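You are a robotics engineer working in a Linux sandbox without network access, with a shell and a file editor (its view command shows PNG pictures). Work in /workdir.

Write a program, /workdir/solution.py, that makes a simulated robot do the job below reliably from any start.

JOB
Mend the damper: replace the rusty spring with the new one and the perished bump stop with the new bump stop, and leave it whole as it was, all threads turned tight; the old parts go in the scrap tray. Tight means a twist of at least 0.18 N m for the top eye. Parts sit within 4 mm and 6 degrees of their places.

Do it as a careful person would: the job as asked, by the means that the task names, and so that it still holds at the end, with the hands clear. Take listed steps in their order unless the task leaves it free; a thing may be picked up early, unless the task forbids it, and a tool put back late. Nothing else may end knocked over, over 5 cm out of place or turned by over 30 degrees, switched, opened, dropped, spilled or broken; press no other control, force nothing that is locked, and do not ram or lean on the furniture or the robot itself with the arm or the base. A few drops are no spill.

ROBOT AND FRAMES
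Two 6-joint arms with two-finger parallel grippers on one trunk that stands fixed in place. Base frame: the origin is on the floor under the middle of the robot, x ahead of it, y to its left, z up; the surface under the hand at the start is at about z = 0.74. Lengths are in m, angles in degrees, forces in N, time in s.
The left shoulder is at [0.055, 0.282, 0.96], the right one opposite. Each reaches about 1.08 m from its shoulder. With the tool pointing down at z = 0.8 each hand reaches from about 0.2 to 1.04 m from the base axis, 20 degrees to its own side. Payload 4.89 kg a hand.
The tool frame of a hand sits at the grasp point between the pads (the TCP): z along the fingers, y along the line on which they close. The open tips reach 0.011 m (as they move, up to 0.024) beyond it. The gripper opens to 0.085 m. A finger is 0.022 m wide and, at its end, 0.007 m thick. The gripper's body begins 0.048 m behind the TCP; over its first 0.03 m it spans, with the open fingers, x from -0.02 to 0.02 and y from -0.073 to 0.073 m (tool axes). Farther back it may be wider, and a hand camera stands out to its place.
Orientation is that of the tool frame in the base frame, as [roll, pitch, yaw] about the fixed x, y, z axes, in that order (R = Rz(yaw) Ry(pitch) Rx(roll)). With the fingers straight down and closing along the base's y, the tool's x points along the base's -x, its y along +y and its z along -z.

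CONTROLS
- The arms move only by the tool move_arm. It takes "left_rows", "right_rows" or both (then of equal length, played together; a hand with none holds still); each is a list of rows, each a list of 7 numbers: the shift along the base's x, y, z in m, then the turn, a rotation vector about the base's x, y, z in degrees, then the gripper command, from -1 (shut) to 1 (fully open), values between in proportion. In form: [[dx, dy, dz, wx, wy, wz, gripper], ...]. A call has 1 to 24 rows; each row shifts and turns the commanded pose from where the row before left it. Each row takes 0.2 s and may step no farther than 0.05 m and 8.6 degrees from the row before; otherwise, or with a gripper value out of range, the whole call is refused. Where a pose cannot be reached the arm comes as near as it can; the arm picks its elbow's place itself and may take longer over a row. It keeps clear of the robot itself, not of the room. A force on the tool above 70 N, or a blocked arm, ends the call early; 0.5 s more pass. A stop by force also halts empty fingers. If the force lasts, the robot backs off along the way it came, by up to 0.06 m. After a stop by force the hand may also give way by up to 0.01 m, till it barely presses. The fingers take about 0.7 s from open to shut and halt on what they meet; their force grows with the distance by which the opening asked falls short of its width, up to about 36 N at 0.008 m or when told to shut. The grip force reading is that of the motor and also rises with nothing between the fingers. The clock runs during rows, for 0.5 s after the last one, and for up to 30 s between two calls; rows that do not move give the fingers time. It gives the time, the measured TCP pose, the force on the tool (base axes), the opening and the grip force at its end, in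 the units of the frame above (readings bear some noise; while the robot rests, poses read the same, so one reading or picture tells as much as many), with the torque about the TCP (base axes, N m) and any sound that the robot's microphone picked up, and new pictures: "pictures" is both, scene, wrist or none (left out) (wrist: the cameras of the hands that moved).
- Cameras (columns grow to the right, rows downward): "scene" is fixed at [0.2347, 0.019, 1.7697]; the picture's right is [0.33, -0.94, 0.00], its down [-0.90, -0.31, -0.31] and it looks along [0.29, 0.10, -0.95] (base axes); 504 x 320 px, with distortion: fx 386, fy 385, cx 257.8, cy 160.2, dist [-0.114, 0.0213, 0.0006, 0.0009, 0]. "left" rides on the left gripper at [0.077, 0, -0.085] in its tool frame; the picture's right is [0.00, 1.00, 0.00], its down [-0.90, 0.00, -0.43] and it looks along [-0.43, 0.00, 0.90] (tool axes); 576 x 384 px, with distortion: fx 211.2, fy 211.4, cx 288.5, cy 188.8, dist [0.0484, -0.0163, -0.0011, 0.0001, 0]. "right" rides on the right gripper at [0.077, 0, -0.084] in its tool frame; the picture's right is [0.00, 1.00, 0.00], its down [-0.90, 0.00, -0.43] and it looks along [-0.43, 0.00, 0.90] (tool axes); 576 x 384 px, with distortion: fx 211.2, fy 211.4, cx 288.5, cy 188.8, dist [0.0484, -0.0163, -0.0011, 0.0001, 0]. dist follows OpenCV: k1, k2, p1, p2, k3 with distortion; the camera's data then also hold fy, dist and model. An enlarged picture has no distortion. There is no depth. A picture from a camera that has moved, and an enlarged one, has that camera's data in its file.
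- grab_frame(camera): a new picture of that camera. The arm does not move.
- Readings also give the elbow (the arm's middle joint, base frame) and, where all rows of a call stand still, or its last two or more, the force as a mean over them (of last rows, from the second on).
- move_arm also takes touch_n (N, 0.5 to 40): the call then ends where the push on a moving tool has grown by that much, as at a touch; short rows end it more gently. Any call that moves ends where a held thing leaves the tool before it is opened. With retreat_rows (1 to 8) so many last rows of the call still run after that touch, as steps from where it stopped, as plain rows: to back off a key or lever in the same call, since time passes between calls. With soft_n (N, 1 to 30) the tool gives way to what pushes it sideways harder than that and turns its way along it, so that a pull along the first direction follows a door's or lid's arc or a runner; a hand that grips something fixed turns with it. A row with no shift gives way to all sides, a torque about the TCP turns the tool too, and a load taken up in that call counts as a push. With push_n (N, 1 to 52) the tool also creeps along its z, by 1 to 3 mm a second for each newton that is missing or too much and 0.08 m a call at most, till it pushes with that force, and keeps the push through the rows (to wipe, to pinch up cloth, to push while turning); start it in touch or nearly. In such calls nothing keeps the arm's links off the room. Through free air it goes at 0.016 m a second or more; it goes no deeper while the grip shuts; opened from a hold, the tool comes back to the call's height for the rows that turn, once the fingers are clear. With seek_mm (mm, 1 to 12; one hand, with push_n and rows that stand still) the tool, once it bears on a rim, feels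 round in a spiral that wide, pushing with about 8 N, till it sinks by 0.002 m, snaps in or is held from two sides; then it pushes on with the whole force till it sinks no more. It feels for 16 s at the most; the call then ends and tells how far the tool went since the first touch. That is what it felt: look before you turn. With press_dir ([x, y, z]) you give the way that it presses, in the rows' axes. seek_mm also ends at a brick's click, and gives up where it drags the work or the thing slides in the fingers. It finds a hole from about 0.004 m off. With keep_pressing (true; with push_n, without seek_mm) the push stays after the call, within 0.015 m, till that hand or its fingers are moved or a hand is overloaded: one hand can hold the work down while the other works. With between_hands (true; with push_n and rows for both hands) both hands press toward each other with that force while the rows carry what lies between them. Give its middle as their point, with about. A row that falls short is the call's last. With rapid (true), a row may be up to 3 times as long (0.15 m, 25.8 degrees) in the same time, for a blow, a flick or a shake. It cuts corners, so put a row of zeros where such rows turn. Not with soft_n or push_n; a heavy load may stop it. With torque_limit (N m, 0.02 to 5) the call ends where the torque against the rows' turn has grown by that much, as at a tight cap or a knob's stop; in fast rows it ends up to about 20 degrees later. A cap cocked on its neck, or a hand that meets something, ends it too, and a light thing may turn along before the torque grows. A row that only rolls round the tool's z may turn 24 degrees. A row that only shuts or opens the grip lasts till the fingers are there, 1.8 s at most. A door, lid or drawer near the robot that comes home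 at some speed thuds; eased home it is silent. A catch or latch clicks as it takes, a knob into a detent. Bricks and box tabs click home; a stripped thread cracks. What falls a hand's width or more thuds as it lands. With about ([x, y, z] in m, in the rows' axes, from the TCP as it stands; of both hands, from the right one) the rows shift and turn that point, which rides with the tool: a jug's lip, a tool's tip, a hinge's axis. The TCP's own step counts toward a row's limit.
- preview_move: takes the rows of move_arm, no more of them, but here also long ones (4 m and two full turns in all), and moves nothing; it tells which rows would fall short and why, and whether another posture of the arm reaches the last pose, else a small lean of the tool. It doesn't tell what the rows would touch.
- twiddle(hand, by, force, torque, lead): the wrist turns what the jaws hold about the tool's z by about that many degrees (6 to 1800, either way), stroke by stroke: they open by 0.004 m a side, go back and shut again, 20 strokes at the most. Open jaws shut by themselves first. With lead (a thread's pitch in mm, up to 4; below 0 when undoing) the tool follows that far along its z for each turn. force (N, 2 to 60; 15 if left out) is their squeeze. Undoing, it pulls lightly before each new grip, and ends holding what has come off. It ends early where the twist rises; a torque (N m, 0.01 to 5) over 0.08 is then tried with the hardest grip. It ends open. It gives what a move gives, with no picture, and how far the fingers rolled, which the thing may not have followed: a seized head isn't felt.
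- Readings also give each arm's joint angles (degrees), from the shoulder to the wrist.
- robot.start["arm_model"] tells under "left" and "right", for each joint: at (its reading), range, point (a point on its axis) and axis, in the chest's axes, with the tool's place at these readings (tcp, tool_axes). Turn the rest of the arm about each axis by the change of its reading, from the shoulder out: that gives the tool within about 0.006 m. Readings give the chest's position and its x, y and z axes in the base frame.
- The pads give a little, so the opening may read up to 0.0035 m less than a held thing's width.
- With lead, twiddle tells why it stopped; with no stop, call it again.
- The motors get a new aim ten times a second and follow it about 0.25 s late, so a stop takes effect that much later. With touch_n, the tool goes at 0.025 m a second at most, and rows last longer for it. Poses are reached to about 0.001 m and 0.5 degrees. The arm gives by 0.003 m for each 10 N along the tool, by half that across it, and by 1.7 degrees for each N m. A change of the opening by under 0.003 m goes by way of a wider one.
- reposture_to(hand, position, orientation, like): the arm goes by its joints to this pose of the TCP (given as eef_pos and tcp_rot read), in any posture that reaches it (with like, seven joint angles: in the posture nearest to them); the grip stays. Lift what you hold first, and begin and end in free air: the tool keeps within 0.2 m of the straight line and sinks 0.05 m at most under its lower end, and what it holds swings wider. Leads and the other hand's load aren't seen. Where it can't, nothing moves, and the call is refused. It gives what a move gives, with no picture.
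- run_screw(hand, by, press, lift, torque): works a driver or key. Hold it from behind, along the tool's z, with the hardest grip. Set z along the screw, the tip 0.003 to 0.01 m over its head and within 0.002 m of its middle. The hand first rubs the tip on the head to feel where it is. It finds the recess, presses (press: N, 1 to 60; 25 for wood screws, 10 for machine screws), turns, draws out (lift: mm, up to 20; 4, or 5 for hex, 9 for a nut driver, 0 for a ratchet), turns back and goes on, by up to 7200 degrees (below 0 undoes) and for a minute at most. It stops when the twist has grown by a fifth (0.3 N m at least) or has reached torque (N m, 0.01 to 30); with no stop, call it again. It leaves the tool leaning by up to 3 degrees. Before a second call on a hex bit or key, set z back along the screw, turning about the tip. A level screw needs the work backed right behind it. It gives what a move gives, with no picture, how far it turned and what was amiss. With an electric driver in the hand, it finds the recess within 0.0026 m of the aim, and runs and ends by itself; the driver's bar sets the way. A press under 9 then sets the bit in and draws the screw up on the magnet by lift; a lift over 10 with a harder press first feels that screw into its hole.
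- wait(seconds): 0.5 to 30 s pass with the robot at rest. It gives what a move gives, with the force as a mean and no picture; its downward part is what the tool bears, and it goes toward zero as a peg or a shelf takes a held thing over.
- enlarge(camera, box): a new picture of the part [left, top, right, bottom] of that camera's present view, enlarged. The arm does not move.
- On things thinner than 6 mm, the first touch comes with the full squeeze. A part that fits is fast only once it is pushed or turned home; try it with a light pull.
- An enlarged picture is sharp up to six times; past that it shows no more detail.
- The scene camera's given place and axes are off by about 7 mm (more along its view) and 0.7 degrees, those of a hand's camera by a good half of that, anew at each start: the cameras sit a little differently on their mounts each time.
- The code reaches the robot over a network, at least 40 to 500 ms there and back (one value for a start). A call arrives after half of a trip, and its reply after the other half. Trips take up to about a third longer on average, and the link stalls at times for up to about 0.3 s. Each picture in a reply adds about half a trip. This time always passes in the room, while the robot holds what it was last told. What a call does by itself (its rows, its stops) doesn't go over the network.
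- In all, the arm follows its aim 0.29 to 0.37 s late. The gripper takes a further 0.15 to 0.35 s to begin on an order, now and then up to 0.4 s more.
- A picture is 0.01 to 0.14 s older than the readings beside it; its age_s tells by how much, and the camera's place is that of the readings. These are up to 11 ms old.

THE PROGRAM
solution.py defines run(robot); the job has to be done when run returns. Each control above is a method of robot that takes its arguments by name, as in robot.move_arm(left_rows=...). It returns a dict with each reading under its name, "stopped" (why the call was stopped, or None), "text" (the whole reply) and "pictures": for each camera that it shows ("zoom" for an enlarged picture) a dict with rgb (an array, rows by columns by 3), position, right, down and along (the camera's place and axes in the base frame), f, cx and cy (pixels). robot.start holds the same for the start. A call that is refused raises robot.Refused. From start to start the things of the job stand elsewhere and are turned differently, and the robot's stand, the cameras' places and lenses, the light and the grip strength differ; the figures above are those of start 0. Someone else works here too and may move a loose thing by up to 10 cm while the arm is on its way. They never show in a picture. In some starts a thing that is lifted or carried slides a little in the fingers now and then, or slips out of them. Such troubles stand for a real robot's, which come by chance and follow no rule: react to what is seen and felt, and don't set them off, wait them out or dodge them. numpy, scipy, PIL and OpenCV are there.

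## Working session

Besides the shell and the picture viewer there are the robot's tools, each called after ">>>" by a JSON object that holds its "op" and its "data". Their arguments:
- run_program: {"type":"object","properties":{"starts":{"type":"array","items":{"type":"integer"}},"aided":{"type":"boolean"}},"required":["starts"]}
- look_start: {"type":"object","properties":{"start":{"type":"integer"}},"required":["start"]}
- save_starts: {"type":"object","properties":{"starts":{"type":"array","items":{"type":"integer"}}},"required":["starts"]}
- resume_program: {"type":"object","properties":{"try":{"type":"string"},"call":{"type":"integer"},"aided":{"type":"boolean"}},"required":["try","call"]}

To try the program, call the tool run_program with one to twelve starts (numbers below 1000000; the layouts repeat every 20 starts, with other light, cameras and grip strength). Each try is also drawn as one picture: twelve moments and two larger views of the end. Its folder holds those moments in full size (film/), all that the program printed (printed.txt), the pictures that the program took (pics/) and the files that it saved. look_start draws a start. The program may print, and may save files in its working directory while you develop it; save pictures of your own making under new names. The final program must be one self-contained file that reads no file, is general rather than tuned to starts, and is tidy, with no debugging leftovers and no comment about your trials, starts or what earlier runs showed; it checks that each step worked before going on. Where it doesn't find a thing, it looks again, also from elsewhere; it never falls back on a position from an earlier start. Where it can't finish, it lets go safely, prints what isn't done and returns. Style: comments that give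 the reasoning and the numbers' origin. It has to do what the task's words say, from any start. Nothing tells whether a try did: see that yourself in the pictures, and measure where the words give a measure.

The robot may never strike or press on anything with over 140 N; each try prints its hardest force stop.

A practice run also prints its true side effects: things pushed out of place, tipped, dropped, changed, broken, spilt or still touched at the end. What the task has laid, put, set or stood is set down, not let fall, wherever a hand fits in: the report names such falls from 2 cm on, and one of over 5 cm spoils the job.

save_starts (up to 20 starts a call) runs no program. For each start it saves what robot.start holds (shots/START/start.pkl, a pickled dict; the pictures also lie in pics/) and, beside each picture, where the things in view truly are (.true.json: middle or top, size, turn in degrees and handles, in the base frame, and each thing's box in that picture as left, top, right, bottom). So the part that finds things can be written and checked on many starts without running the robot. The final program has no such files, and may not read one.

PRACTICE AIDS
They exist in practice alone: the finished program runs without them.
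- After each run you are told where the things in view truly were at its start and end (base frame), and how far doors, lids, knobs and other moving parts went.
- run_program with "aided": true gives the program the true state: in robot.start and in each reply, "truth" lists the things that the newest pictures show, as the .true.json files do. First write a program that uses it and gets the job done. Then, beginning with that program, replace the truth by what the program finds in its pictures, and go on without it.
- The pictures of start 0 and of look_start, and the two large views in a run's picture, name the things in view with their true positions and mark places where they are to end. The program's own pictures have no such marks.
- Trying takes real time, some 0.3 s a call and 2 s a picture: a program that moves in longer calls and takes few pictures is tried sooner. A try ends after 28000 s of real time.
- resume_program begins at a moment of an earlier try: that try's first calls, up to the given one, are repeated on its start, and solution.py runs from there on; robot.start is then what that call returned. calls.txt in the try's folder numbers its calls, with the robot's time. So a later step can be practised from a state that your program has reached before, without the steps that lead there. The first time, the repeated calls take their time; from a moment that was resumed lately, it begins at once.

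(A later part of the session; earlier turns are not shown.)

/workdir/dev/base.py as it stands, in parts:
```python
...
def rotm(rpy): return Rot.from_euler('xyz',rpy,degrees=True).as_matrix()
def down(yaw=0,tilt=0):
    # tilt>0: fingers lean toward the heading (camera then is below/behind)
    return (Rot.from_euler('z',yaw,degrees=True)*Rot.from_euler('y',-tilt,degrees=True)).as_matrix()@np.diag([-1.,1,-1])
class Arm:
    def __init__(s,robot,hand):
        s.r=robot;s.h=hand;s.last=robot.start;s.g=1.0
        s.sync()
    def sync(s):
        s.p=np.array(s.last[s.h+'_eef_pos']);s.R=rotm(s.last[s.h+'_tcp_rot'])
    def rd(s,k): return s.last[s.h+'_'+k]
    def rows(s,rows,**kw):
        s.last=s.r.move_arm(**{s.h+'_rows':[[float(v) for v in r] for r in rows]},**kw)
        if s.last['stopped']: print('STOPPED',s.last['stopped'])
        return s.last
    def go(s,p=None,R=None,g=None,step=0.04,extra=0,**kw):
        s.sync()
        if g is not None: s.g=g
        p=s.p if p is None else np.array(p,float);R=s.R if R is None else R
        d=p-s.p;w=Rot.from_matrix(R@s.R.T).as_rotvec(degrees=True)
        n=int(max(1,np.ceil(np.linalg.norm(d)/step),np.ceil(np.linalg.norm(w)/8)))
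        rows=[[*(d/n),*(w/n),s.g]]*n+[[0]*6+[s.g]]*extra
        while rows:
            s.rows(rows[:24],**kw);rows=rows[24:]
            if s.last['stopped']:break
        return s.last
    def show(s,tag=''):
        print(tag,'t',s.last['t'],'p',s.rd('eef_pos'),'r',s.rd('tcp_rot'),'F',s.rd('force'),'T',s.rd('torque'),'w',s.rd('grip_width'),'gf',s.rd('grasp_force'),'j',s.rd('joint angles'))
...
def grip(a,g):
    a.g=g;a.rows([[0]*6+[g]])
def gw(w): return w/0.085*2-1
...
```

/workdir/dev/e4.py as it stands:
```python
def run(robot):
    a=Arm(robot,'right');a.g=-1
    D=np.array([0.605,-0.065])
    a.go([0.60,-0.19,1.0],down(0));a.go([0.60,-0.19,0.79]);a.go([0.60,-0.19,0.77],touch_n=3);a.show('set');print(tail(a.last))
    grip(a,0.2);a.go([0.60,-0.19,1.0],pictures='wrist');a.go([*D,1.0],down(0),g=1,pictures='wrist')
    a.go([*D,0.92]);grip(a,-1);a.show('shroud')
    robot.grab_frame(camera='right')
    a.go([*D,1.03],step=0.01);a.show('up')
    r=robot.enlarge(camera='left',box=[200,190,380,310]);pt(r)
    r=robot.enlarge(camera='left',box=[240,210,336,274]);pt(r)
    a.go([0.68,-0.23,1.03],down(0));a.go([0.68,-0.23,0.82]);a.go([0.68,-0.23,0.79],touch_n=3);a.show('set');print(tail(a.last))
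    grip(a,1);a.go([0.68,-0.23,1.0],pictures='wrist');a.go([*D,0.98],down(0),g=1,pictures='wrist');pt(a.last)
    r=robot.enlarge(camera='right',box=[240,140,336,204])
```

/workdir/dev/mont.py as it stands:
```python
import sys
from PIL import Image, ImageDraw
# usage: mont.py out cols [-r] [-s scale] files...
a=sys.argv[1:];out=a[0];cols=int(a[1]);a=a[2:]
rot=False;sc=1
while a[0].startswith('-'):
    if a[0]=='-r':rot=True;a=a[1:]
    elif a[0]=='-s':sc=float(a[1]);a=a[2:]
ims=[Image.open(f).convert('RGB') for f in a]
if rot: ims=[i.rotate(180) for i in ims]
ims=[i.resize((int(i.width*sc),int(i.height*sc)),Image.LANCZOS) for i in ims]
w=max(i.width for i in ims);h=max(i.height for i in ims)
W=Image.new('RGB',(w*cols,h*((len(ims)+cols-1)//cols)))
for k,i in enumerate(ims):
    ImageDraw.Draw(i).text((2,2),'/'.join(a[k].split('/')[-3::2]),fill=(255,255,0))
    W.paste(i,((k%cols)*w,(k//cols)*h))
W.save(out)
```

```bash
cd /workdir; tail -9 runs/004_start2/calls.txt; head -3 runs/004_start2/calls.txt; head -5 runs/005_start2/printed.txt | cut -c1-200
```

```text
64 92.1 s move_arm
65 94.4 s move_arm
66 95.3 s move_arm
67 96.8 s move_arm
68 99.1 s move_arm
69 100.4 s move_arm
70 100.5 s enlarge
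71 102.4 s move_arm
72 102.5 s enlarge
1 2.5 s move_arm
2 4.4 s move_arm
3 7.5 s move_arm
STOPPED stopped in row 6 (right hand): the held thing left the tool; the commanded pose is now the measured one
set t 99.4 p [0.6002, -0.1898, 0.7706] r [179.3, 0.0, 117.9] F [-0.9, -0.5, -0.5] T [-0.03, 0.0, -0.04] w 0.0 gf 27.3 j [9.8, 32.2, 0.0, 109.6, 142.4, 89.8, 71.9]

shroud t 109.0 p [0.6056, -0.0658, 0.9291] r [179.8, 0.6, 180.0] F [-1.5, 1.9, 21.3] T [0.04, -0.14, -0.02] w 0.0444 gf 37.2 j [21.1, 25.5, 0.0, 90.9, 117.0, 90.0, 21.1]
STOPPED stopped in row 8 (right hand): the held thing left the tool; the commanded pose is now the measured one
```

```bash
cd /workdir; python3 - <<'E'
s=open('dev/base.py').read()
s=s.replace("""        if s.last['stopped']: print('STOPPED',s.last['stopped'])
""","""        if s.last['stopped']:
            print('STOPPED',s.last['stopped']);s.sync()
            if not ('touch_n' in kw or 'torque_limit' in kw or 'seek_mm' in kw) or 'passed its limit' in s.last['stopped']: raise SystemError('stop')
        elif 'push_n' in kw or 'soft_n' in kw: s.sync()
        else:
            for r in rows:
                s.p=s.p+r[:3];s.R=Rot.from_rotvec(r[3:6],degrees=True).as_matrix()@s.R
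""")
s=s.replace("""        s.sync()
        if g is not None""","""        if g is not None""")
open('dev/base.py','w').write(s)
E
cat dev/base.py dev/e4.py > solution.py
```

```text
(no output)
```

>>> {"op": "resume_program", "data": {"try": "runs/004_start2", "call": 72, "aided": true}}

```text
start 2: the program ran to its end; ended at 132 s after 19 calls; force stops 0; side effects: none; picture: runs/006_start2/film.png
truly, at the start (base frame, m): new bump stop middle [0.473, -0.261, 0.75], turned -21.0 degrees; new spring middle [0.495, -0.149, 0.799], turned 111.0 degrees; blue shroud middle [0.605, -0.065, 0.893], turned -90.0 degrees; top eye middle [0.605, -0.065, 0.952], turned -90.0 degrees; rusty spring middle [0.605, -0.065, 0.861], turned -90.0 degrees; scrap top [0.547, 0.072, 0.744], turned -75.0 degrees
truly, at the end (base frame, m): new bump stop middle [0.473, -0.261, 0.75], turned -21.0 degrees; new spring middle [0.495, -0.149, 0.799], turned 111.0 degrees; spring guide middle [0.605, -0.065, 0.921], turned -88.0 degrees; blue shroud middle [0.68, -0.231, 0.779], turned -88.0 degrees; top eye middle [0.599, -0.189, 0.761], turned -180.0 degrees; rusty spring middle [0.605, -0.065, 0.861], turned -88.0 degrees; scrap top [0.547, 0.072, 0.744], turned -75.0 degrees; scrap tray middle [0.547, 0.072, 0.755], turned -75.0 degrees; plug cap middle [0.605, 0.3, 0.764], turned -90.0 degrees; head nut middle [0.54, 0.29, 0.749], turned -90.0 degrees; damper leaflet middle [0.875, -0.144, 0.873], turned -98.0 degrees; head nut middle [0.54, 0.34, 0.749], turned -90.0 degrees; reed valve middle [0.685, 0.335, 0.771], turned -90.0 degrees; hollow dowel middle [0.605, 0.365, 0.748], turned -90.0 degrees; head nut middle [0.54, 0.39, 0.749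], turned -90.0 degrees; rubber bush middle [0.583, -0.405, 0.751], turned -90.0 degrees
h as was asked; the commanded pose now lies on the row's line, as far along as the tool got
shroud t 117.8 p [0.6065, -0.0652, 0.9182] r [179.8, 0.0, -179.9] F [-0.2, -0.1, 0.2] T [0.02, 0.02, 0.01] w 0.0446 gf 36.8 j [21.1, 26.4, 0.0, 90.9, 117.4, 89.8, 20.9]
up t 121.0 p [0.606, -0.0652, 1.0301] r [179.9, -0.1, -179.9] F [-0.3, 0.1, -1.2] T [0.01, 0.02, -0.02] w 0.0446 gf 38.0 j [21.1, 21.3, 0.0, 81.1, 102.4, 89.9, 21.0]
    new bump stop [0.473, -0.261, 0.75] [0.022, 0.022, 0.02] -21.0 0 [0.74, 0.76]
    new spring [0.495, -0.149, 0.799] [0.036, 0.034, 0.118] 111.0 0 [0.74, 0.858]
    spring guide [0.605, -0.065, 0.921] [0.036, 0.036, 0.017] -88.0 0 [0.912, 0.929]
    blue shroud [0.605, -0.065, 1.005] [0.044, 0.044, 0.078] -88.0 0 [0.966, 1.043]
    top eye [0.599, -0.189, 0.761] [0.027, 0.023, 0.042] -180.0 0 [0.74, 0.782]
    rusty spring [0.605, -0.065, 0.861] [0.036, 0.034, 0.118] -88.0 0 [0.802, 0.92]
    perished bump stop [0.605, -0.065, 0.885] [0.022, 0.022, 0.02] -90.0 0 [0.875, 0.895]
    new bump stop [0.473, -0.261, 0.75] [0.022, 0.022, 0.02] -21.0 0 [0.74, 0.76]
    new spring [0.495, -0.149, 0.799] [0.036, 0.034, 0.118] 111.0 0 [0.74, 0.858]
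    spring guide [0.605, -0.065, 0.921] [0.036, 0.036, 0.017] -88.0 0 [0.912, 0.929]
    blue shroud [0.605, -0.065, 1.004] [0.044, 0.044, 0.078] -88.0 0 [0.966, 1.043]
    top eye [0.599, -0.189, 0.761] [0.027, 0.023, 0.042] -180.0 0 [0.74, 0.782]
    rusty spring [0.605, -0.065, 0.861] [0.036, 0.034, 0.118] -88.0 0 [0.802, 0.92]
STOPPED stopped in row 1 (right hand): the force on the tool changed by as much as was asked; the commanded pose now lies on the row's line, as far along as the tool got
set t 126.5 p [0.6816, -0.2312, 0.804] r [179.9, 0.0, -179.9] F [1.0, -0.2, 0.8] T [0.02, 0.0, -0.06] w 0.0446 gf 36.9 j [4.9, 35.0, 0.0, 96.9, 131.9, 89.9, 4.8]
stopped in row 1 (right hand): the force on the tool changed by as much as was asked; the commanded pose now lies on the row's line, as far along as the tool got
    new bump stop [0.473, -0.261, 0.75] [0.022, 0.022, 0.02] -21.0 0 [0.74, 0.76]
    new spring [0.495, -0.149, 0.799] [0.036, 0.034, 0.118] 111.0 0 [0.74, 0.858]
    spring guide [0.605, -0.065, 0.921] [0.036, 0.036, 0.017] -88.0 0 [0.912, 0.929]
    blue shroud [0.68, -0.231, 0.779] [0.044, 0.044, 0.078] -88.0 0 [0.74, 0.817]
    top eye [0.599, -0.189, 0.761] [0.027, 0.023, 0.042] -180.0 0 [0.74, 0.782]
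    rusty spring [0.605, -0.065, 0.861] [0.036, 0.034, 0.118] -88.0 0 [0.802, 0.92]
```

```bash
cd /workdir; P=runs/006_start2/pics; python3 dev/mont.py pics/a.png 3 -r $(ls $P/*.png | grep -v 000_); tail -1 runs/006_start2/calls.txt; head -3 runs/006_start2/printed.txt
```

```text
91 132.3 s enlarge
STOPPED stopped in row 1 (right hand): the force on the tool changed by as much as was asked; the commanded pose now lies on the row's line, as far along as the tool got
set t 109.0 p [0.5987, -0.1894, 0.7768] r [179.9, -0.1, -179.9] F [0.1, 0.4, 0.6] T [0.01, -0.04, -0.02] w 0.018 gf 37.5 j [9.9, 31.5, 0.0, 109.2, 140.7, 89.9, 9.8]
stopped in row 1 (right hand): the force on the tool changed by as much as was asked; the commanded pose now lies on the row's line, as far along as the tool got
```

View /workdir/pics/a.png

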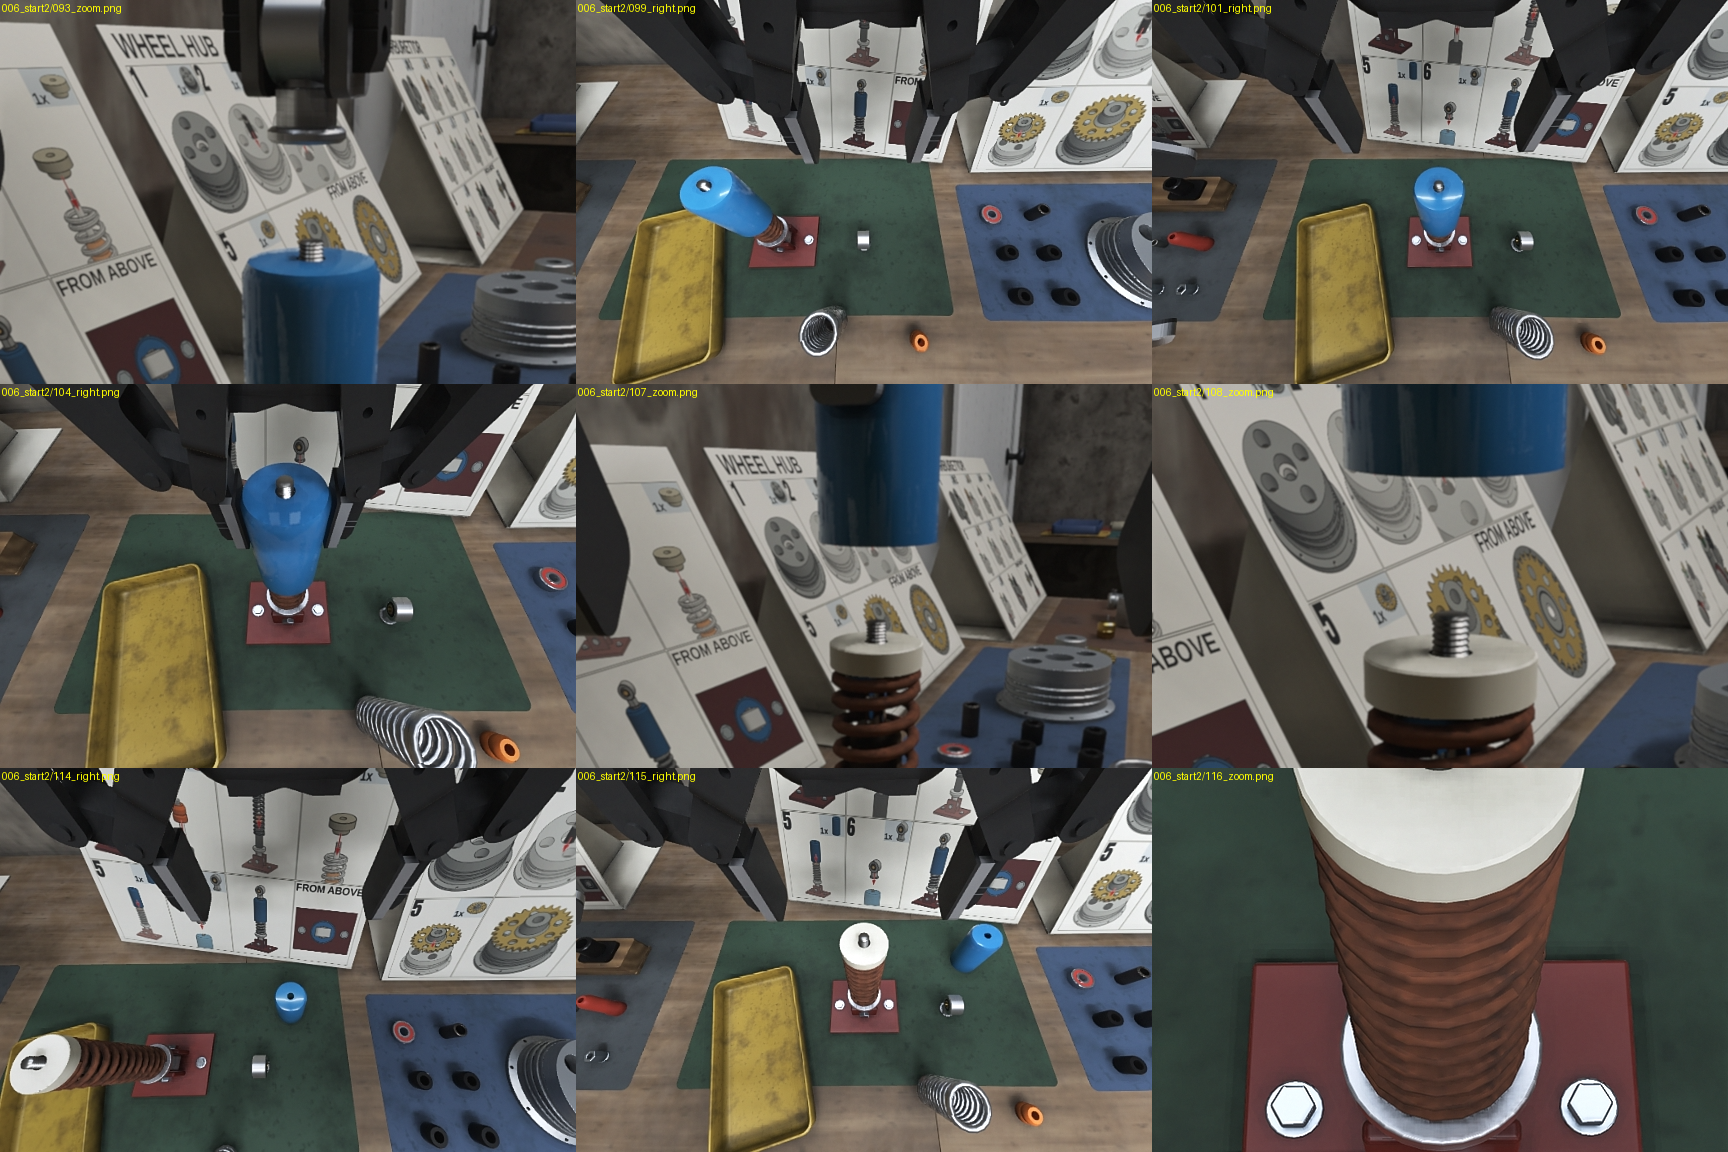

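```bash
cd /workdir; cat >> dev/base.py <<'E'
KEEP=0
def pt(r):
    for t in r.get('truth') or []:
        if any(k in t['name'] for k in('eye','shroud','spring','bump','tray')):
            print('   ',t['name'],t.get('centre'),t['yaw'],t.get('tilt'),t.get('foot_top_z'))
E
cat > dev/e5.py <<'E'
def run(robot):
    a=Arm(robot,'right');l=Arm(robot,'left');a.g=1
    D=np.array([0.605,-0.065])
    a.go([0.42,-0.05,1.0],down(0));a.go([0.42,-0.05,0.78])
    for w in (0.085,0.065,0.044,0.036,0.022,0.0):
        grip(a,gw(w));a.go([0.42,-0.05,0.745],touch_n=2,step=0.002);print('tip',w,a.rd('grip_width'),round(a.rd('eef_pos')[2]-0.74,4),a.rd('force'));tip=a.rd('eef_pos')[2]-0.74
        if w==0.036:t36=tip
        a.go([0.42,-0.05,0.772])
    a.go([0.42,-0.05,1.0],g=gw(0.055));a.go([*D,1.0]);a.go([*D,0.9215+t36],extra=1);grip(a,-1);a.show('guide')
    r=robot.enlarge(camera='left',box=[240,210,336,274])
    robot.grab_frame(camera='right')
    a.go([*D,0.99],step=0.01);a.show('up')
    r=robot.enlarge(camera='left',box=[200,190,380,310]);pt(r)
    a.go([0.60,-0.26,1.0],down(0));a.go([0.60,-0.26,0.785]);a.go([0.60,-0.26,0.76],touch_n=3,step=0.002);a.show('set')
    grip(a,0.3);a.go([0.60,-0.26,0.85],pictures='wrist');a.go([0.60,-0.26,1.0]);a.go([*D,0.98],down(0),g=1,pictures='wrist');pt(a.last)
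    r=robot.enlarge(camera='right',box=[240,160,336,224])
E
cat dev/base.py dev/e5.py > solution.py
```

```text
(no output)
```

>>> {"op": "resume_program", "data": {"try": "runs/006_start2", "call": 91, "aided": true}}

```text
start 2: the program ran to its end; ended at 184 s after 36 calls; force stops 0; side effects: none; picture: runs/007_start2/film.png
truly, at the start (base frame, m): new bump stop middle [0.473, -0.261, 0.75], turned -21.0 degrees; new spring middle [0.495, -0.149, 0.799], turned 111.0 degrees; blue shroud middle [0.605, -0.065, 0.893], turned -90.0 degrees; top eye middle [0.605, -0.065, 0.952], turned -90.0 degrees; rusty spring middle [0.605, -0.065, 0.861], turned -90.0 degrees; scrap top [0.547, 0.072, 0.744], turned -75.0 degrees
truly, at the end (base frame, m): new bump stop middle [0.473, -0.261, 0.75], turned -21.0 degrees; new spring middle [0.495, -0.149, 0.799], turned 111.0 degrees; spring guide middle [0.601, -0.26, 0.748], turned -88.0 degrees; blue shroud middle [0.68, -0.231, 0.779], turned -88.0 degrees; top eye middle [0.599, -0.189, 0.761], turned -180.0 degrees; rusty spring middle [0.605, -0.065, 0.861], turned -88.0 degrees; perished bump stop middle [0.605, -0.065, 0.885], turned -90.0 degrees; scrap top [0.547, 0.072, 0.744], turned -75.0 degrees; scrap tray middle [0.547, 0.072, 0.755], turned -75.0 degrees; plug cap middle [0.605, 0.3, 0.764], turned -90.0 degrees; damper leaflet middle [0.875, -0.144, 0.873], turned -98.0 degrees; head nut middle [0.54, 0.29, 0.749], turned -90.0 degrees; head nut middle [0.54, 0.34, 0.749], turned -90.0 degrees; reed valve middle [0.685, 0.335, 0.771], turned -90.0 degrees; hollow dowel middle [0.605, 0.365, 0.748], turned -90.0 degrees; head nut middle [0.54, 0.39, 0.749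], turned -90.0 degrees
0.4, -0.5, 0.1]
STOPPED stopped in row 8 (right hand): the force on the tool changed by as much as was asked; the commanded pose now lies on the row's line, as far along as the tool got
tip 0.044 0.0445 0.0221 [0.6, -0.3, 0.5]
STOPPED stopped in row 7 (right hand): the force on the tool changed by as much as was asked; the commanded pose now lies on the row's line, as far along as the tool got
tip 0.036 0.0365 0.0229 [-0.2, -0.6, -0.3]
STOPPED stopped in row 6 (right hand): the force on the tool changed by as much as was asked; the commanded pose now lies on the row's line, as far along as the tool got
tip 0.022 0.0224 0.0239 [1.1, 0.4, 0.3]
STOPPED stopped in row 6 (right hand): the force on the tool changed by as much as was asked; the commanded pose now lies on the row's line, as far along as the tool got
tip 0.0 0.0 0.0241 [-0.8, 0.2, 0.4]
guide t 170.1 p [0.6048, -0.0643, 0.9455] r [179.8, 0.3, -179.9] F [0.0, 0.0, 0.3] T [0.01, 0.03, 0.03] w 0.036 gf 38.3 j [21.2, 24.6, 0.0, 89.4, 114.4, 89.9, 21.2]
up t 172.0 p [0.6046, -0.0639, 0.9898] r [-180.0, 0.2, -180.0] F [-0.7, 0.5, 0.6] T [-0.01, 0.0, 0.03] w 0.036 gf 38.2 j [21.3, 22.6, 0.0, 85.4, 108.2, 90.1, 21.3]
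    new bump stop [0.473, -0.261, 0.75] -21.0 0 [0.74, 0.76]
    new spring [0.495, -0.149, 0.799] 111.0 0 [0.74, 0.858]
    spring guide [0.605, -0.064, 0.965] -88.0 0 [0.956, 0.973]
    blue shroud [0.68, -0.231, 0.779] -88.0 0 [0.74, 0.817]
    top eye [0.599, -0.189, 0.761] -180.0 0 [0.74, 0.782]
    rusty spring [0.605, -0.065, 0.861] -88.0 0 [0.802, 0.92]
    perished bump stop [0.605, -0.065, 0.885] -90.0 0 [0.875, 0.895]
    scrap tray [0.547, 0.072, 0.755] -75.0 0 [0.74, 0.77]
STOPPED stopped in row 8 (right hand): the force on the tool changed by as much as was asked; the commanded pose now lies on the row's line, as far along as the tool got
set t 178.1 p [0.6006, -0.2594, 0.7737] r [-180.0, 0.2, -180.0] F [0.8, -0.1, 0.5] T [-0.01, 0.03, 0.03] w 0.036 gf 37.9 j [2.8, 29.8, 0.0, 113.2, 143.3, 90.0, 2.7]
    new bump stop [0.473, -0.261, 0.75] -21.0 0 [0.74, 0.76]
    new spring [0.495, -0.149, 0.799] 111.0 0 [0.74, 0.858]
    spring guide [0.601, -0.26, 0.748] -88.0 0 [0.74, 0.757]
    blue shroud [0.68, -0.231, 0.779] -88.0 0 [0.74, 0.817]
    top eye [0.599, -0.189, 0.761] -180.0 0 [0.74, 0.782]
    rusty spring [0.605, -0.065, 0.861] -88.0 0 [0.802, 0.92]
    perished bump stop [0.605, -0.065, 0.885] -90.0 0 [0.875, 0.895]
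    scrap tray [0.547, 0.072, 0.755] -75.0 0 [0.74, 0.77]
```

```bash
cd /workdir; P=runs/007_start2/pics; python3 dev/mont.py pics/a.png 3 -r $(ls $P/*.png | grep -v 000_ | tail -6); tail -1 runs/007_start2/calls.txt; grep tip runs/007_start2/printed.txt
```

```text
127 184.1 s enlarge
tip 0.085 0.0853 0.0107 [-0.7, -0.2, 0.6]
tip 0.065 0.0652 0.0176 [0.4, -0.5, 0.1]
tip 0.044 0.0445 0.0221 [0.6, -0.3, 0.5]
tip 0.036 0.0365 0.0229 [-0.2, -0.6, -0.3]
tip 0.022 0.0224 0.0239 [1.1, 0.4, 0.3]
tip 0.0 0.0 0.0241 [-0.8, 0.2, 0.4]
```

View /workdir/pics/a.png

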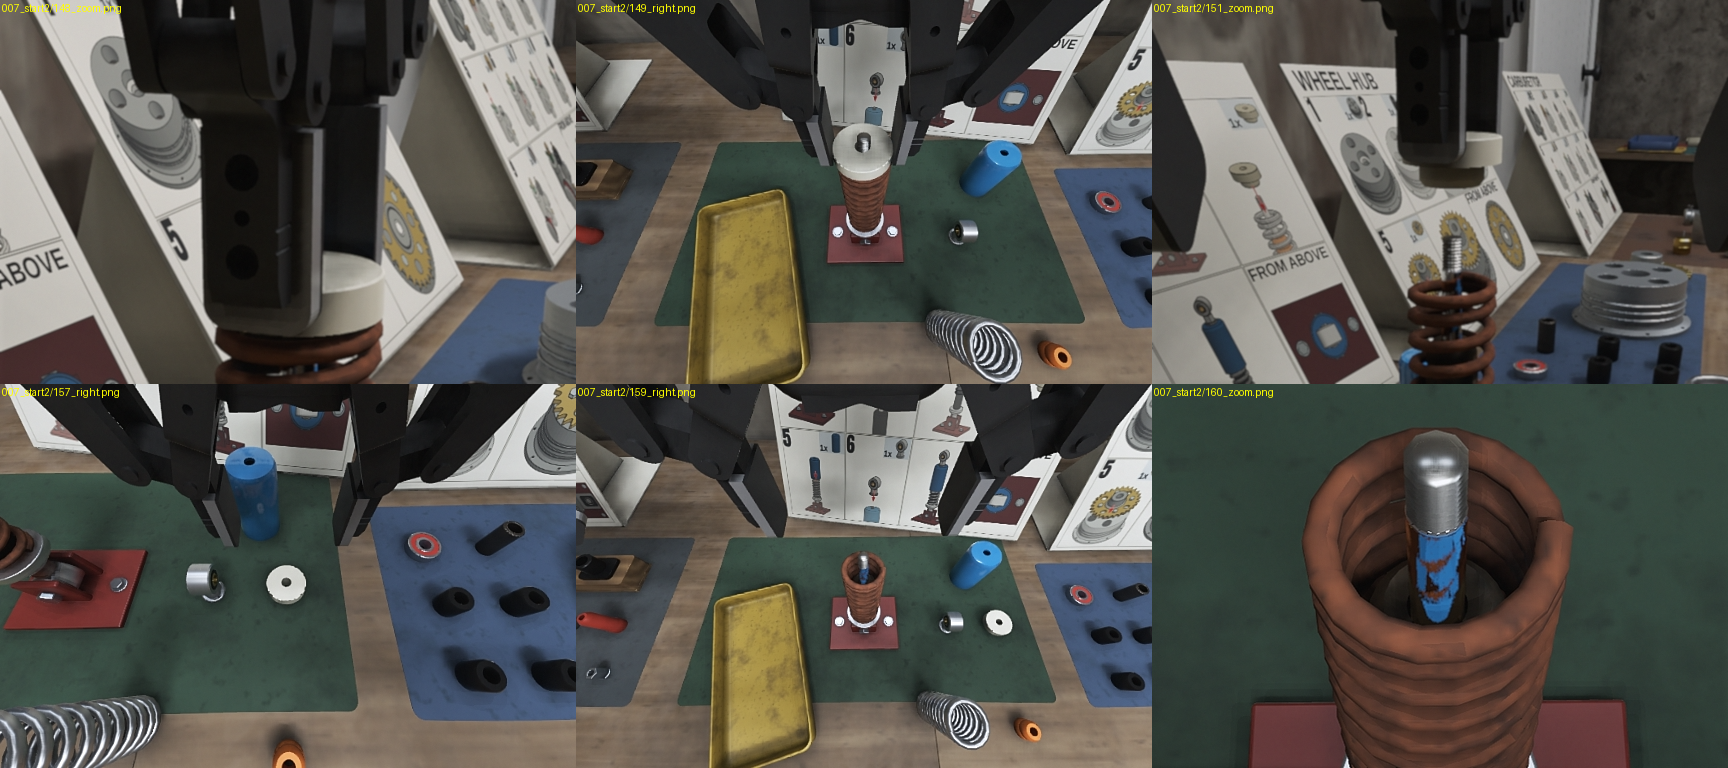

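```bash
cd /workdir; cat > dev/e6.py <<'E'
def run(robot):
    a=Arm(robot,'right');l=Arm(robot,'left');a.g=1
    D=np.array([0.605,-0.065])
    a.go([0.55,-0.25,1.1]);a.go([0.52,-0.30,1.0],down(60,35))
    R=down(-70,45);z=R[:,2];P=np.array([*D,0.895])-0.005*z
    l.go(P-0.07*z,R,g=gw(0.06),pictures='wrist');l.go(P,extra=1);grip(l,-1);l.show('spring')
    robot.grab_frame(camera='right');robot.grab_frame(camera='left')
    l.go(P+[0,0,0.155],step=0.01);l.show('up');pt(robot.grab_frame(camera='right'))
    Tc=np.array([0.547,0.072]);ang=15;u=np.array([np.cos(np.radians(ang)),np.sin(np.radians(ang))])
    R2=down(ang-180,-45);Q=np.array([*(Tc-0.055*u),0.762])-0.005*R2[:,2]
    l.go([0.52,0.08,1.05]);l.go([*Q[:2],1.0],down(-120,0));l.show();l.go([*Q[:2],0.95],R2);l.show();pt(robot.grab_frame(camera='right'))
    l.go(Q+[0,0,0.015]);l.show();l.go(Q-[0,0,0.006],touch_n=2,step=0.002);l.show('laid');pt(robot.grab_frame(camera='right'));robot.grab_frame(camera='left')
    grip(l,gw(0.046));l.go(l.p+[0,0,0.15],pictures='wrist');pt(l.last)
    l.go([0.52,0.08,1.05],down(-120,0));l.go([*D,1.0],down(-40,0),g=gw(0.04),pictures='wrist')
    robot.enlarge(camera='left',box=[240,140,336,204])
    l.go([*D,0.901],extra=1);l.show();grip(l,-1);l.show('bump');robot.grab_frame(camera='left')
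    l.go([*D,0.99],step=0.005);l.show('up');pt(robot.grab_frame(camera='right'))
    Q=Tc+0.07*u
    l.go([*Q,0.99],down(ang));l.go([*Q,0.78]);l.go([*Q,0.762],touch_n=2,step=0.002);l.show('set');grip(l,gw(0.04));l.go([*Q,0.95],pictures='wrist');pt(l.last)
    robot.enlarge(camera='right',box=[200,160,380,280])
E
cat dev/base.py dev/e6.py > solution.py
```

```text
(no output)
```

>>> {"op": "resume_program", "data": {"try": "runs/007_start2", "call": 127, "aided": true}}

```text
start 2: the program ran to its end; ended at 234 s after 33 calls; force stops 0; side effects: none; picture: runs/008_start2/film.png
truly, at the start (base frame, m): new bump stop middle [0.473, -0.261, 0.75], turned -21.0 degrees; new spring middle [0.495, -0.149, 0.799], turned 111.0 degrees; blue shroud middle [0.605, -0.065, 0.893], turned -90.0 degrees; top eye middle [0.605, -0.065, 0.952], turned -90.0 degrees; rusty spring middle [0.605, -0.065, 0.861], turned -90.0 degrees; scrap top [0.547, 0.072, 0.744], turned -75.0 degrees
truly, at the end (base frame, m): new bump stop middle [0.473, -0.261, 0.75], turned -21.0 degrees; new spring middle [0.495, -0.149, 0.799], turned 111.0 degrees; spring guide middle [0.601, -0.26, 0.748], turned -88.0 degrees; blue shroud middle [0.68, -0.231, 0.779], turned -88.0 degrees; top eye middle [0.599, -0.189, 0.761], turned -180.0 degrees; rusty spring middle [0.526, 0.065, 0.761], turned 105.0 degrees; perished bump stop middle [0.613, 0.089, 0.754], turned -36.0 degrees; scrap top [0.547, 0.072, 0.744], turned -75.0 degrees; scrap tray middle [0.547, 0.072, 0.755], turned -75.0 degrees; rubber bush middle [0.525, -0.405, 0.751], turned -90.0 degrees; plug cap middle [0.605, 0.3, 0.764], turned -90.0 degrees; head nut middle [0.54, 0.29, 0.749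], turned -90.0 degrees; rubber bush middle [0.525, -0.465, 0.751], turned -90.0 degrees; wheel bearing middle [0.645, -0.4, 0.745], turned -90.0 degrees; reed valve middle [0.685, 0.335, 0.771], turned -90.0 degrees; head nut middle [0.54, 0.34, 0.749], turned -90.0 degrees
0 [0.74, 0.782]
    rusty spring [0.526, 0.065, 0.764] 105.0 90 [0.742, 0.787]
    perished bump stop [0.605, -0.065, 0.885] -90.0 0 [0.875, 0.895]
    scrap tray [0.547, 0.072, 0.755] -75.0 0 [0.74, 0.77]
    new bump stop [0.473, -0.261, 0.75] -21.0 0 [0.74, 0.76]
    new spring [0.495, -0.149, 0.799] 111.0 0 [0.74, 0.858]
    spring guide [0.601, -0.26, 0.748] -88.0 0 [0.74, 0.757]
    blue shroud [0.68, -0.231, 0.779] -88.0 0 [0.74, 0.817]
    top eye [0.599, -0.189, 0.761] -180.0 0 [0.74, 0.782]
    rusty spring [0.526, 0.065, 0.761] 105.0 90 [0.739, 0.784]
    perished bump stop [0.605, -0.065, 0.885] -90.0 0 [0.875, 0.895]
    scrap tray [0.547, 0.072, 0.755] -75.0 0 [0.74, 0.77]
 t 218.1 p [0.6054, -0.0666, 0.9015] r [179.9, -0.3, 140.0] F [0.3, -0.6, 0.5] T [0.02, 0.0, 0.0] w 0.0399 gf 0.1 j [31.2, 37.6, 0.0, 75.4, 112.6, 90.2, -8.8]
bump t 219.6 p [0.6057, -0.0664, 0.9016] r [179.9, -0.3, 140.0] F [-0.2, -0.5, -1.0] T [0.0, -0.01, -0.01] w 0.0221 gf 37.8 j [31.2, 37.6, 0.0, 75.4, 112.6, 90.1, -8.8]
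up t 224.1 p [0.6051, -0.065, 0.9895] r [179.9, -0.3, 140.0] F [0.5, 0.7, 0.7] T [0.03, -0.01, 0.01] w 0.0221 gf 37.6 j [31.1, 33.6, 0.0, 68.4, 101.7, 90.2, -8.9]
    new bump stop [0.473, -0.261, 0.75] -21.0 0 [0.74, 0.76]
    new spring [0.495, -0.149, 0.799] 111.0 0 [0.74, 0.858]
    spring guide [0.601, -0.26, 0.748] -88.0 0 [0.74, 0.757]
    blue shroud [0.68, -0.231, 0.779] -88.0 0 [0.74, 0.817]
    top eye [0.599, -0.189, 0.761] -180.0 0 [0.74, 0.782]
    rusty spring [0.526, 0.065, 0.761] 105.0 90 [0.739, 0.784]
    perished bump stop [0.604, -0.064, 0.973] -90.0 1 [0.963, 0.983]
    scrap tray [0.547, 0.072, 0.755] -75.0 0 [0.74, 0.77]
STOPPED stopped in row 8 (left hand): the force on the tool changed by as much as was asked; the commanded pose now lies on the row's line, as far along as the tool got
set t 230.2 p [0.6149, 0.0895, 0.7702] r [179.8, -0.2, -165.2] F [0.1, -0.1, 0.0] T [0.04, -0.01, 0.0] w 0.0221 gf 37.9 j [18.8, 37.9, 0.0, 98.2, 135.9, 90.1, 33.6]
    new bump stop [0.473, -0.261, 0.75] -21.0 0 [0.74, 0.76]
    new spring [0.495, -0.149, 0.799] 111.0 0 [0.74, 0.858]
    spring guide [0.601, -0.26, 0.748] -88.0 0 [0.74, 0.757]
    blue shroud [0.68, -0.231, 0.779] -88.0 0 [0.74, 0.817]
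    top eye [0.599, -0.189, 0.761] -180.0 0 [0.74, 0.782]
    rusty spring [0.526, 0.065, 0.761] 105.0 90 [0.739, 0.784]
    perished bump stop [0.613, 0.089, 0.754] -36.0 0 [0.744, 0.764]
    scrap tray [0.547, 0.072, 0.755] -75.0 0 [0.74, 0.77]
```

```bash
cd /workdir; P=runs/008_start2/pics; python3 dev/mont.py pics/a.png 4 -r -s 0.8 $(ls $P/*.png | grep -v 000_ | tail -12); tail -1 runs/008_start2/calls.txt; grep ' t ' runs/008_start2/printed.txt | head -6 | cut -c1-200
```

```text
160 233.6 s enlarge
spring t 192.7 p [0.6029, -0.062, 0.8978] r [179.8, 45.1, 109.7] F [-0.1, 0.3, -0.5] T [0.0, 0.02, 0.02] w 0.0358 gf 37.1 j [20.2, 33.0, 0.0, 107.4, 173.3, 57.2, -40.1]
up t 196.8 p [0.604, -0.0614, 1.0541] r [179.8, 45.1, 109.7] F [-0.4, 0.8, -1.9] T [-0.02, 0.01, 0.0] w 0.0358 gf 37.6 j [20.1, 19.2, 0.0, 99.9, 151.9, 57.1, -40.3]
 t 201.1 p [0.4902, 0.0571, 0.9994] r [-179.9, 0.1, 60.0] F [-0.5, -0.6, -1.5] T [-0.02, 0.02, -0.03] w 0.0358 gf 38.2 j [26.4, 10.7, 0.0, 99.6, 110.2, 89.9, -93.6]
 t 203.4 p [0.4912, 0.056, 0.949] r [-179.7, -44.8, 14.8] F [-0.4, 1.5, -1.2] T [0.01, 0.05, -0.02] w 0.0358 gf 37.7 j [40.9, 16.8, 0.0, 121.9, 167.6, 125.8, -133.7]
 t 205.2 p [0.4919, 0.0563, 0.7794] r [-179.8, -44.8, 14.9] F [0.7, -0.7, -1.4] T [-0.04, 0.04, 0.0] w 0.0358 gf 37.8 j [40.8, 41.0, 0.0, 123.8, 193.8, 125.7, -133.7]
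laid t 207.5 p [0.4907, 0.0558, 0.768] r [-179.8, -44.7, 14.9] F [0.6, 0.9, 0.5] T [-0.05, 0.02, 0.01] w 0.0358 gf 37.9 j [41.0, 42.7, 0.0, 123.5, 195.1, 125.8, -133.5]
```

View /workdir/pics/a.png

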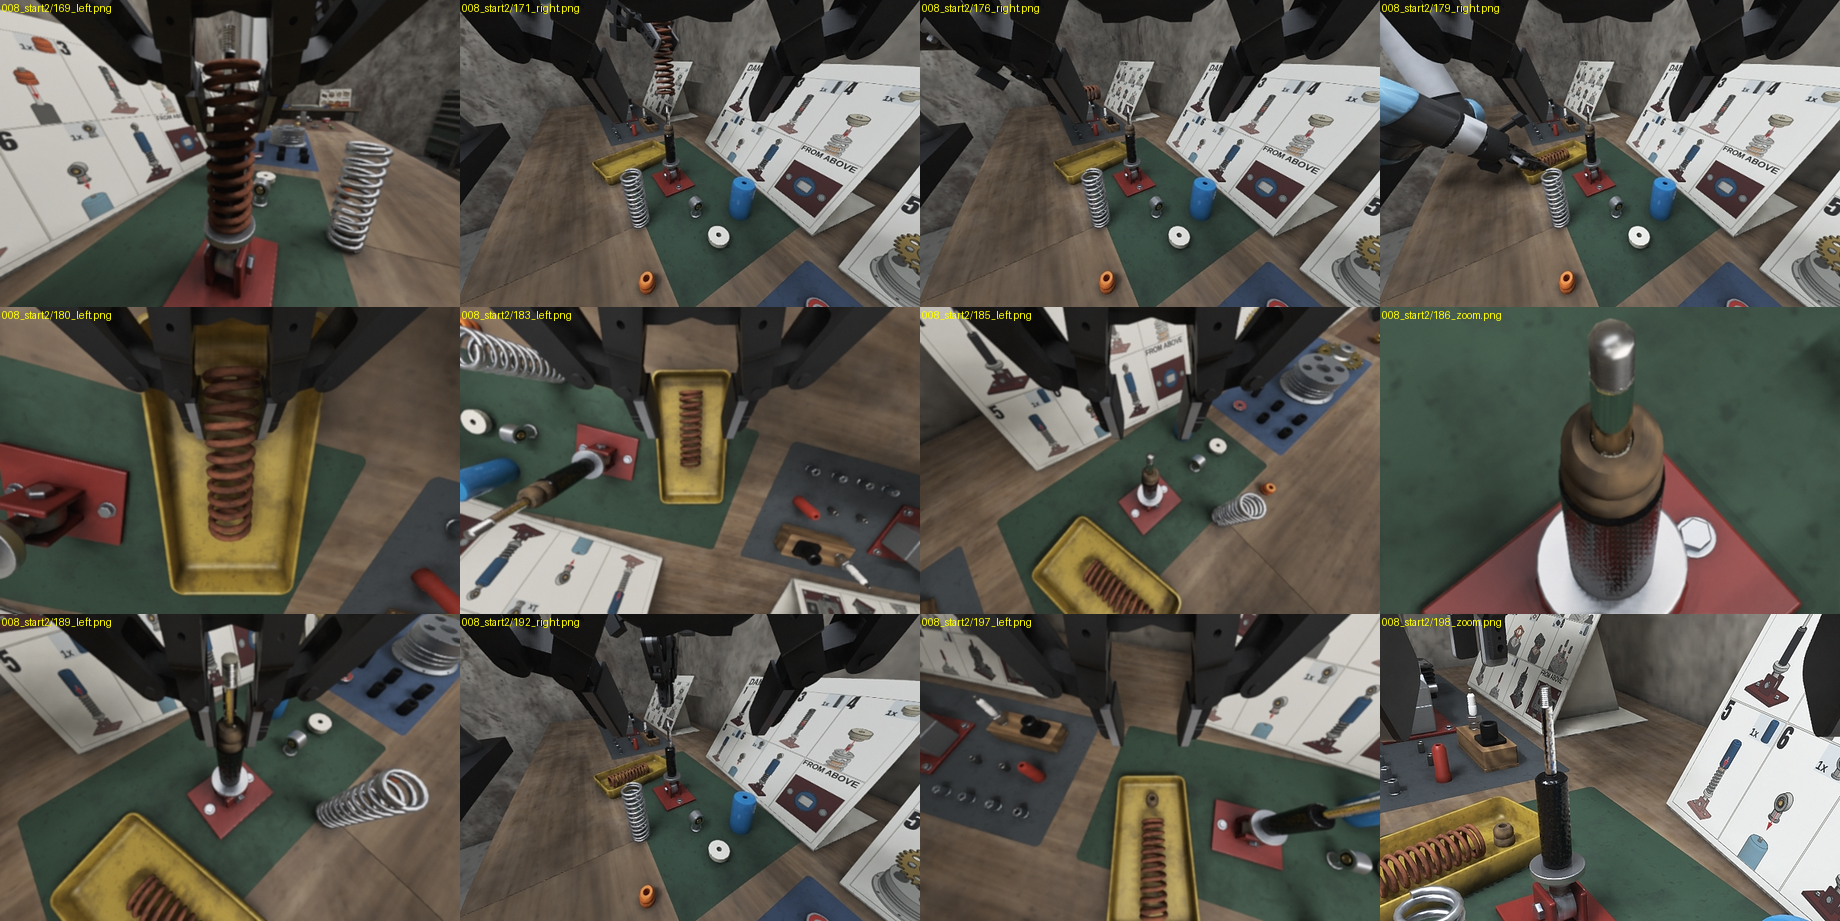

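```bash
cd /workdir; cat >> dev/base.py <<'E'
def settle(a,p,R,tol=0.0003,n=4,verbose=True):
    p=np.array(p,float);log=[]
    for i in range(n):
        e=p-a.rd('eef_pos');w=Rot.from_matrix(R@rotm(a.rd('tcp_rot')).T).as_rotvec(degrees=True)
        log.append(((e*1000).round(1).tolist(),w.round(1).tolist()))
        if np.abs(e).max()<tol and np.abs(w).max()<0.25:break
        a.rows([[*e,*w,a.g]])
    if verbose: print('settle',log)
def goto(a,p,R,**kw):
    a.go(p,R,**kw);settle(a,p,R)
E
cat > dev/e7.py <<'E'
def run(robot):
    a=Arm(robot,'right');l=Arm(robot,'left');a.g=1;l.g=1
    D=np.array([0.605,-0.065]);R=down(0)
    l.go([0.55,0.12,1.0],g=1);l.go([D[0],D[1]+0.11,0.97],down(-90,45))
    def view(): 
        r=robot.enlarge(camera='left',box=[200,190,380,310]);pt(r)
    def pick(xy,z,w):
        a.go([*xy,1.0],R,g=gw(w+0.02));a.go([*xy,z+0.03]);goto(a,[*xy,z],R);grip(a,-1);a.show('pick');a.go([*xy,z+0.2])
    def put(z0,z1,clear,w):
        a.go([*a.p[:2],clear]);a.go([*D,clear]);goto(a,[*D,z0],R);view()
        a.go(a.p+[0,0,z1-z0-0.003],touch_n=4,step=0.003);a.show('put');view()
        grip(a,gw(w+0.015));a.go([*D,1.03]);view()
    pick([0.473,-0.261],0.766,0.022);put(0.970,0.901,1.0,0.022)
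    pick([0.495,-0.149],0.85,0.036);put(1.054,0.912,1.07,0.036)
    pick([0.601,-0.26],0.7725,0.036);put(0.976,0.9445,1.0,0.036)
    pick([0.68,-0.231],0.806,0.044);put(1.01,0.92,1.03,0.044)
    pick([0.599,-0.189],0.776,0.018)
    a.go([*a.p[:2],1.0]);a.go([*D,1.0],down(90));goto(a,[*D,0.979],down(90));view()
    a.go(a.p+[0,0,-0.012],touch_n=4,step=0.002);a.show('put');view()
E
cat dev/base.py dev/e7.py > solution.py
```

```text
(no output)
```

>>> {"op": "resume_program", "data": {"try": "runs/008_start2", "call": 160, "aided": true}}

```text
start 2: the program ran to its end; ended at 363 s after 104 calls; force stops 0; side effects: dp eye is still touched; picture: runs/009_start2/film.png
truly, at the start (base frame, m): new bump stop middle [0.473, -0.261, 0.75], turned -21.0 degrees; new spring middle [0.495, -0.149, 0.799], turned 111.0 degrees; blue shroud middle [0.605, -0.065, 0.893], turned -90.0 degrees; top eye middle [0.605, -0.065, 0.952], turned -90.0 degrees; rusty spring middle [0.605, -0.065, 0.861], turned -90.0 degrees; scrap top [0.547, 0.072, 0.744], turned -75.0 degrees
truly, at the end (base frame, m): new bump stop middle [0.605, -0.066, 0.885], turned -42.0 degrees; new spring middle [0.605, -0.065, 0.861], turned 111.0 degrees; spring guide middle [0.605, -0.065, 0.921], turned -87.0 degrees; blue shroud middle [0.605, -0.064, 0.893], turned -88.0 degrees; top eye middle [0.605, -0.065, 0.959], turned -90.0 degrees; rusty spring middle [0.526, 0.065, 0.761], turned 105.0 degrees; perished bump stop middle [0.613, 0.089, 0.754], turned -36.0 degrees; scrap top [0.547, 0.072, 0.744], turned -75.0 degrees; scrap tray middle [0.547, 0.072, 0.755], turned -75.0 degrees; damper leaflet middle [0.875, -0.144, 0.873], turned -98.0 degrees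; plug cap middle [0.605, 0.3, 0.764], turned -90.0 degrees; head nut middle [0.54, 0.29, 0.749], turned -90.0 degrees; reed valve middle [0.685, 0.335, 0.771], turned -90.0 degrees; head nut middle [0.54, 0.34, 0.749], turned -90.0 degrees; rubber bush middle [0.583, -0.405, 0.751], turned -90.0 degrees; wheel bearing middle [0.645, -0.4, 0.745], turned -90.0 degrees
e shroud [0.605, -0.064, 0.893] -88.0 0 [0.854, 0.932]
    top eye [0.599, -0.189, 0.761] -180.0 0 [0.74, 0.782]
    rusty spring [0.526, 0.065, 0.761] 105.0 90 [0.739, 0.784]
    perished bump stop [0.613, 0.089, 0.754] -36.0 0 [0.744, 0.764]
    scrap tray [0.547, 0.072, 0.755] -75.0 0 [0.74, 0.77]
    new bump stop [0.605, -0.066, 0.885] -42.0 0 [0.875, 0.895]
    new spring [0.605, -0.065, 0.861] 111.0 0 [0.802, 0.92]
    spring guide [0.605, -0.065, 0.921] -87.0 0 [0.912, 0.929]
    blue shroud [0.605, -0.064, 0.893] -88.0 0 [0.854, 0.932]
    top eye [0.599, -0.189, 0.761] -180.0 0 [0.74, 0.782]
    rusty spring [0.526, 0.065, 0.761] 105.0 90 [0.739, 0.784]
    perished bump stop [0.613, 0.089, 0.754] -36.0 0 [0.744, 0.764]
    scrap tray [0.547, 0.072, 0.755] -75.0 0 [0.74, 0.77]
settle [([-0.1, 0.3, -1.2], [-0.2, 0.1, 0.3]), ([-0.3, 0.4, 1.0], [0.0, -0.3, -0.2]), ([1.1, -0.1, 0.7], [-0.2, 0.2, -0.2]), ([-0.3, 0.2, -0.6], [0.4, -0.1, 0.3])]
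pick t 354.8 p [0.5991, -0.1892, 0.7755] r [179.8, 0.2, -179.8] F [-0.2, 0.6, -0.7] T [0.03, -0.03, 0.04] w 0.018 gf 38.2 j [9.9, 31.7, 0.0, 109.3, 141.2, 89.8, 9.7]
settle [([-0.3, 0.1, -0.3], [-0.1, -0.1, 0.2])]
    new bump stop [0.605, -0.066, 0.885] -42.0 0 [0.875, 0.895]
    new spring [0.605, -0.065, 0.861] 111.0 0 [0.802, 0.92]
    spring guide [0.605, -0.065, 0.921] -87.0 0 [0.912, 0.929]
    blue shroud [0.605, -0.064, 0.893] -88.0 0 [0.854, 0.932]
    top eye [0.605, -0.066, 0.964] -90.0 0 [0.943, 0.985]
    rusty spring [0.526, 0.065, 0.761] 105.0 90 [0.739, 0.784]
    perished bump stop [0.613, 0.089, 0.754] -36.0 0 [0.744, 0.764]
    scrap tray [0.547, 0.072, 0.755] -75.0 0 [0.74, 0.77]
STOPPED stopped in row 5 (right hand): the force on the tool changed by as much as was asked; the commanded pose now lies on the row's line, as far along as the tool got
put t 363.3 p [0.605, -0.065, 0.9722] r [179.9, 0.3, -90.2] F [-0.4, -0.9, -0.3] T [0.03, 0.0, 0.02] w 0.018 gf 37.6 j [21.1, 23.3, 0.0, 87.0, 110.3, 89.7, -68.7]
    new bump stop [0.605, -0.066, 0.885] -42.0 0 [0.875, 0.895]
    new spring [0.605, -0.065, 0.861] 111.0 0 [0.802, 0.92]
    spring guide [0.605, -0.065, 0.921] -87.0 0 [0.912, 0.929]
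    blue shroud [0.605, -0.064, 0.893] -88.0 0 [0.854, 0.932]
    top eye [0.605, -0.065, 0.959] -90.0 0 [0.938, 0.98]
    rusty spring [0.526, 0.065, 0.761] 105.0 90 [0.739, 0.784]
    perished bump stop [0.613, 0.089, 0.754] -36.0 0 [0.744, 0.764]
    scrap tray [0.547, 0.072, 0.755] -75.0 0 [0.74, 0.77]
```

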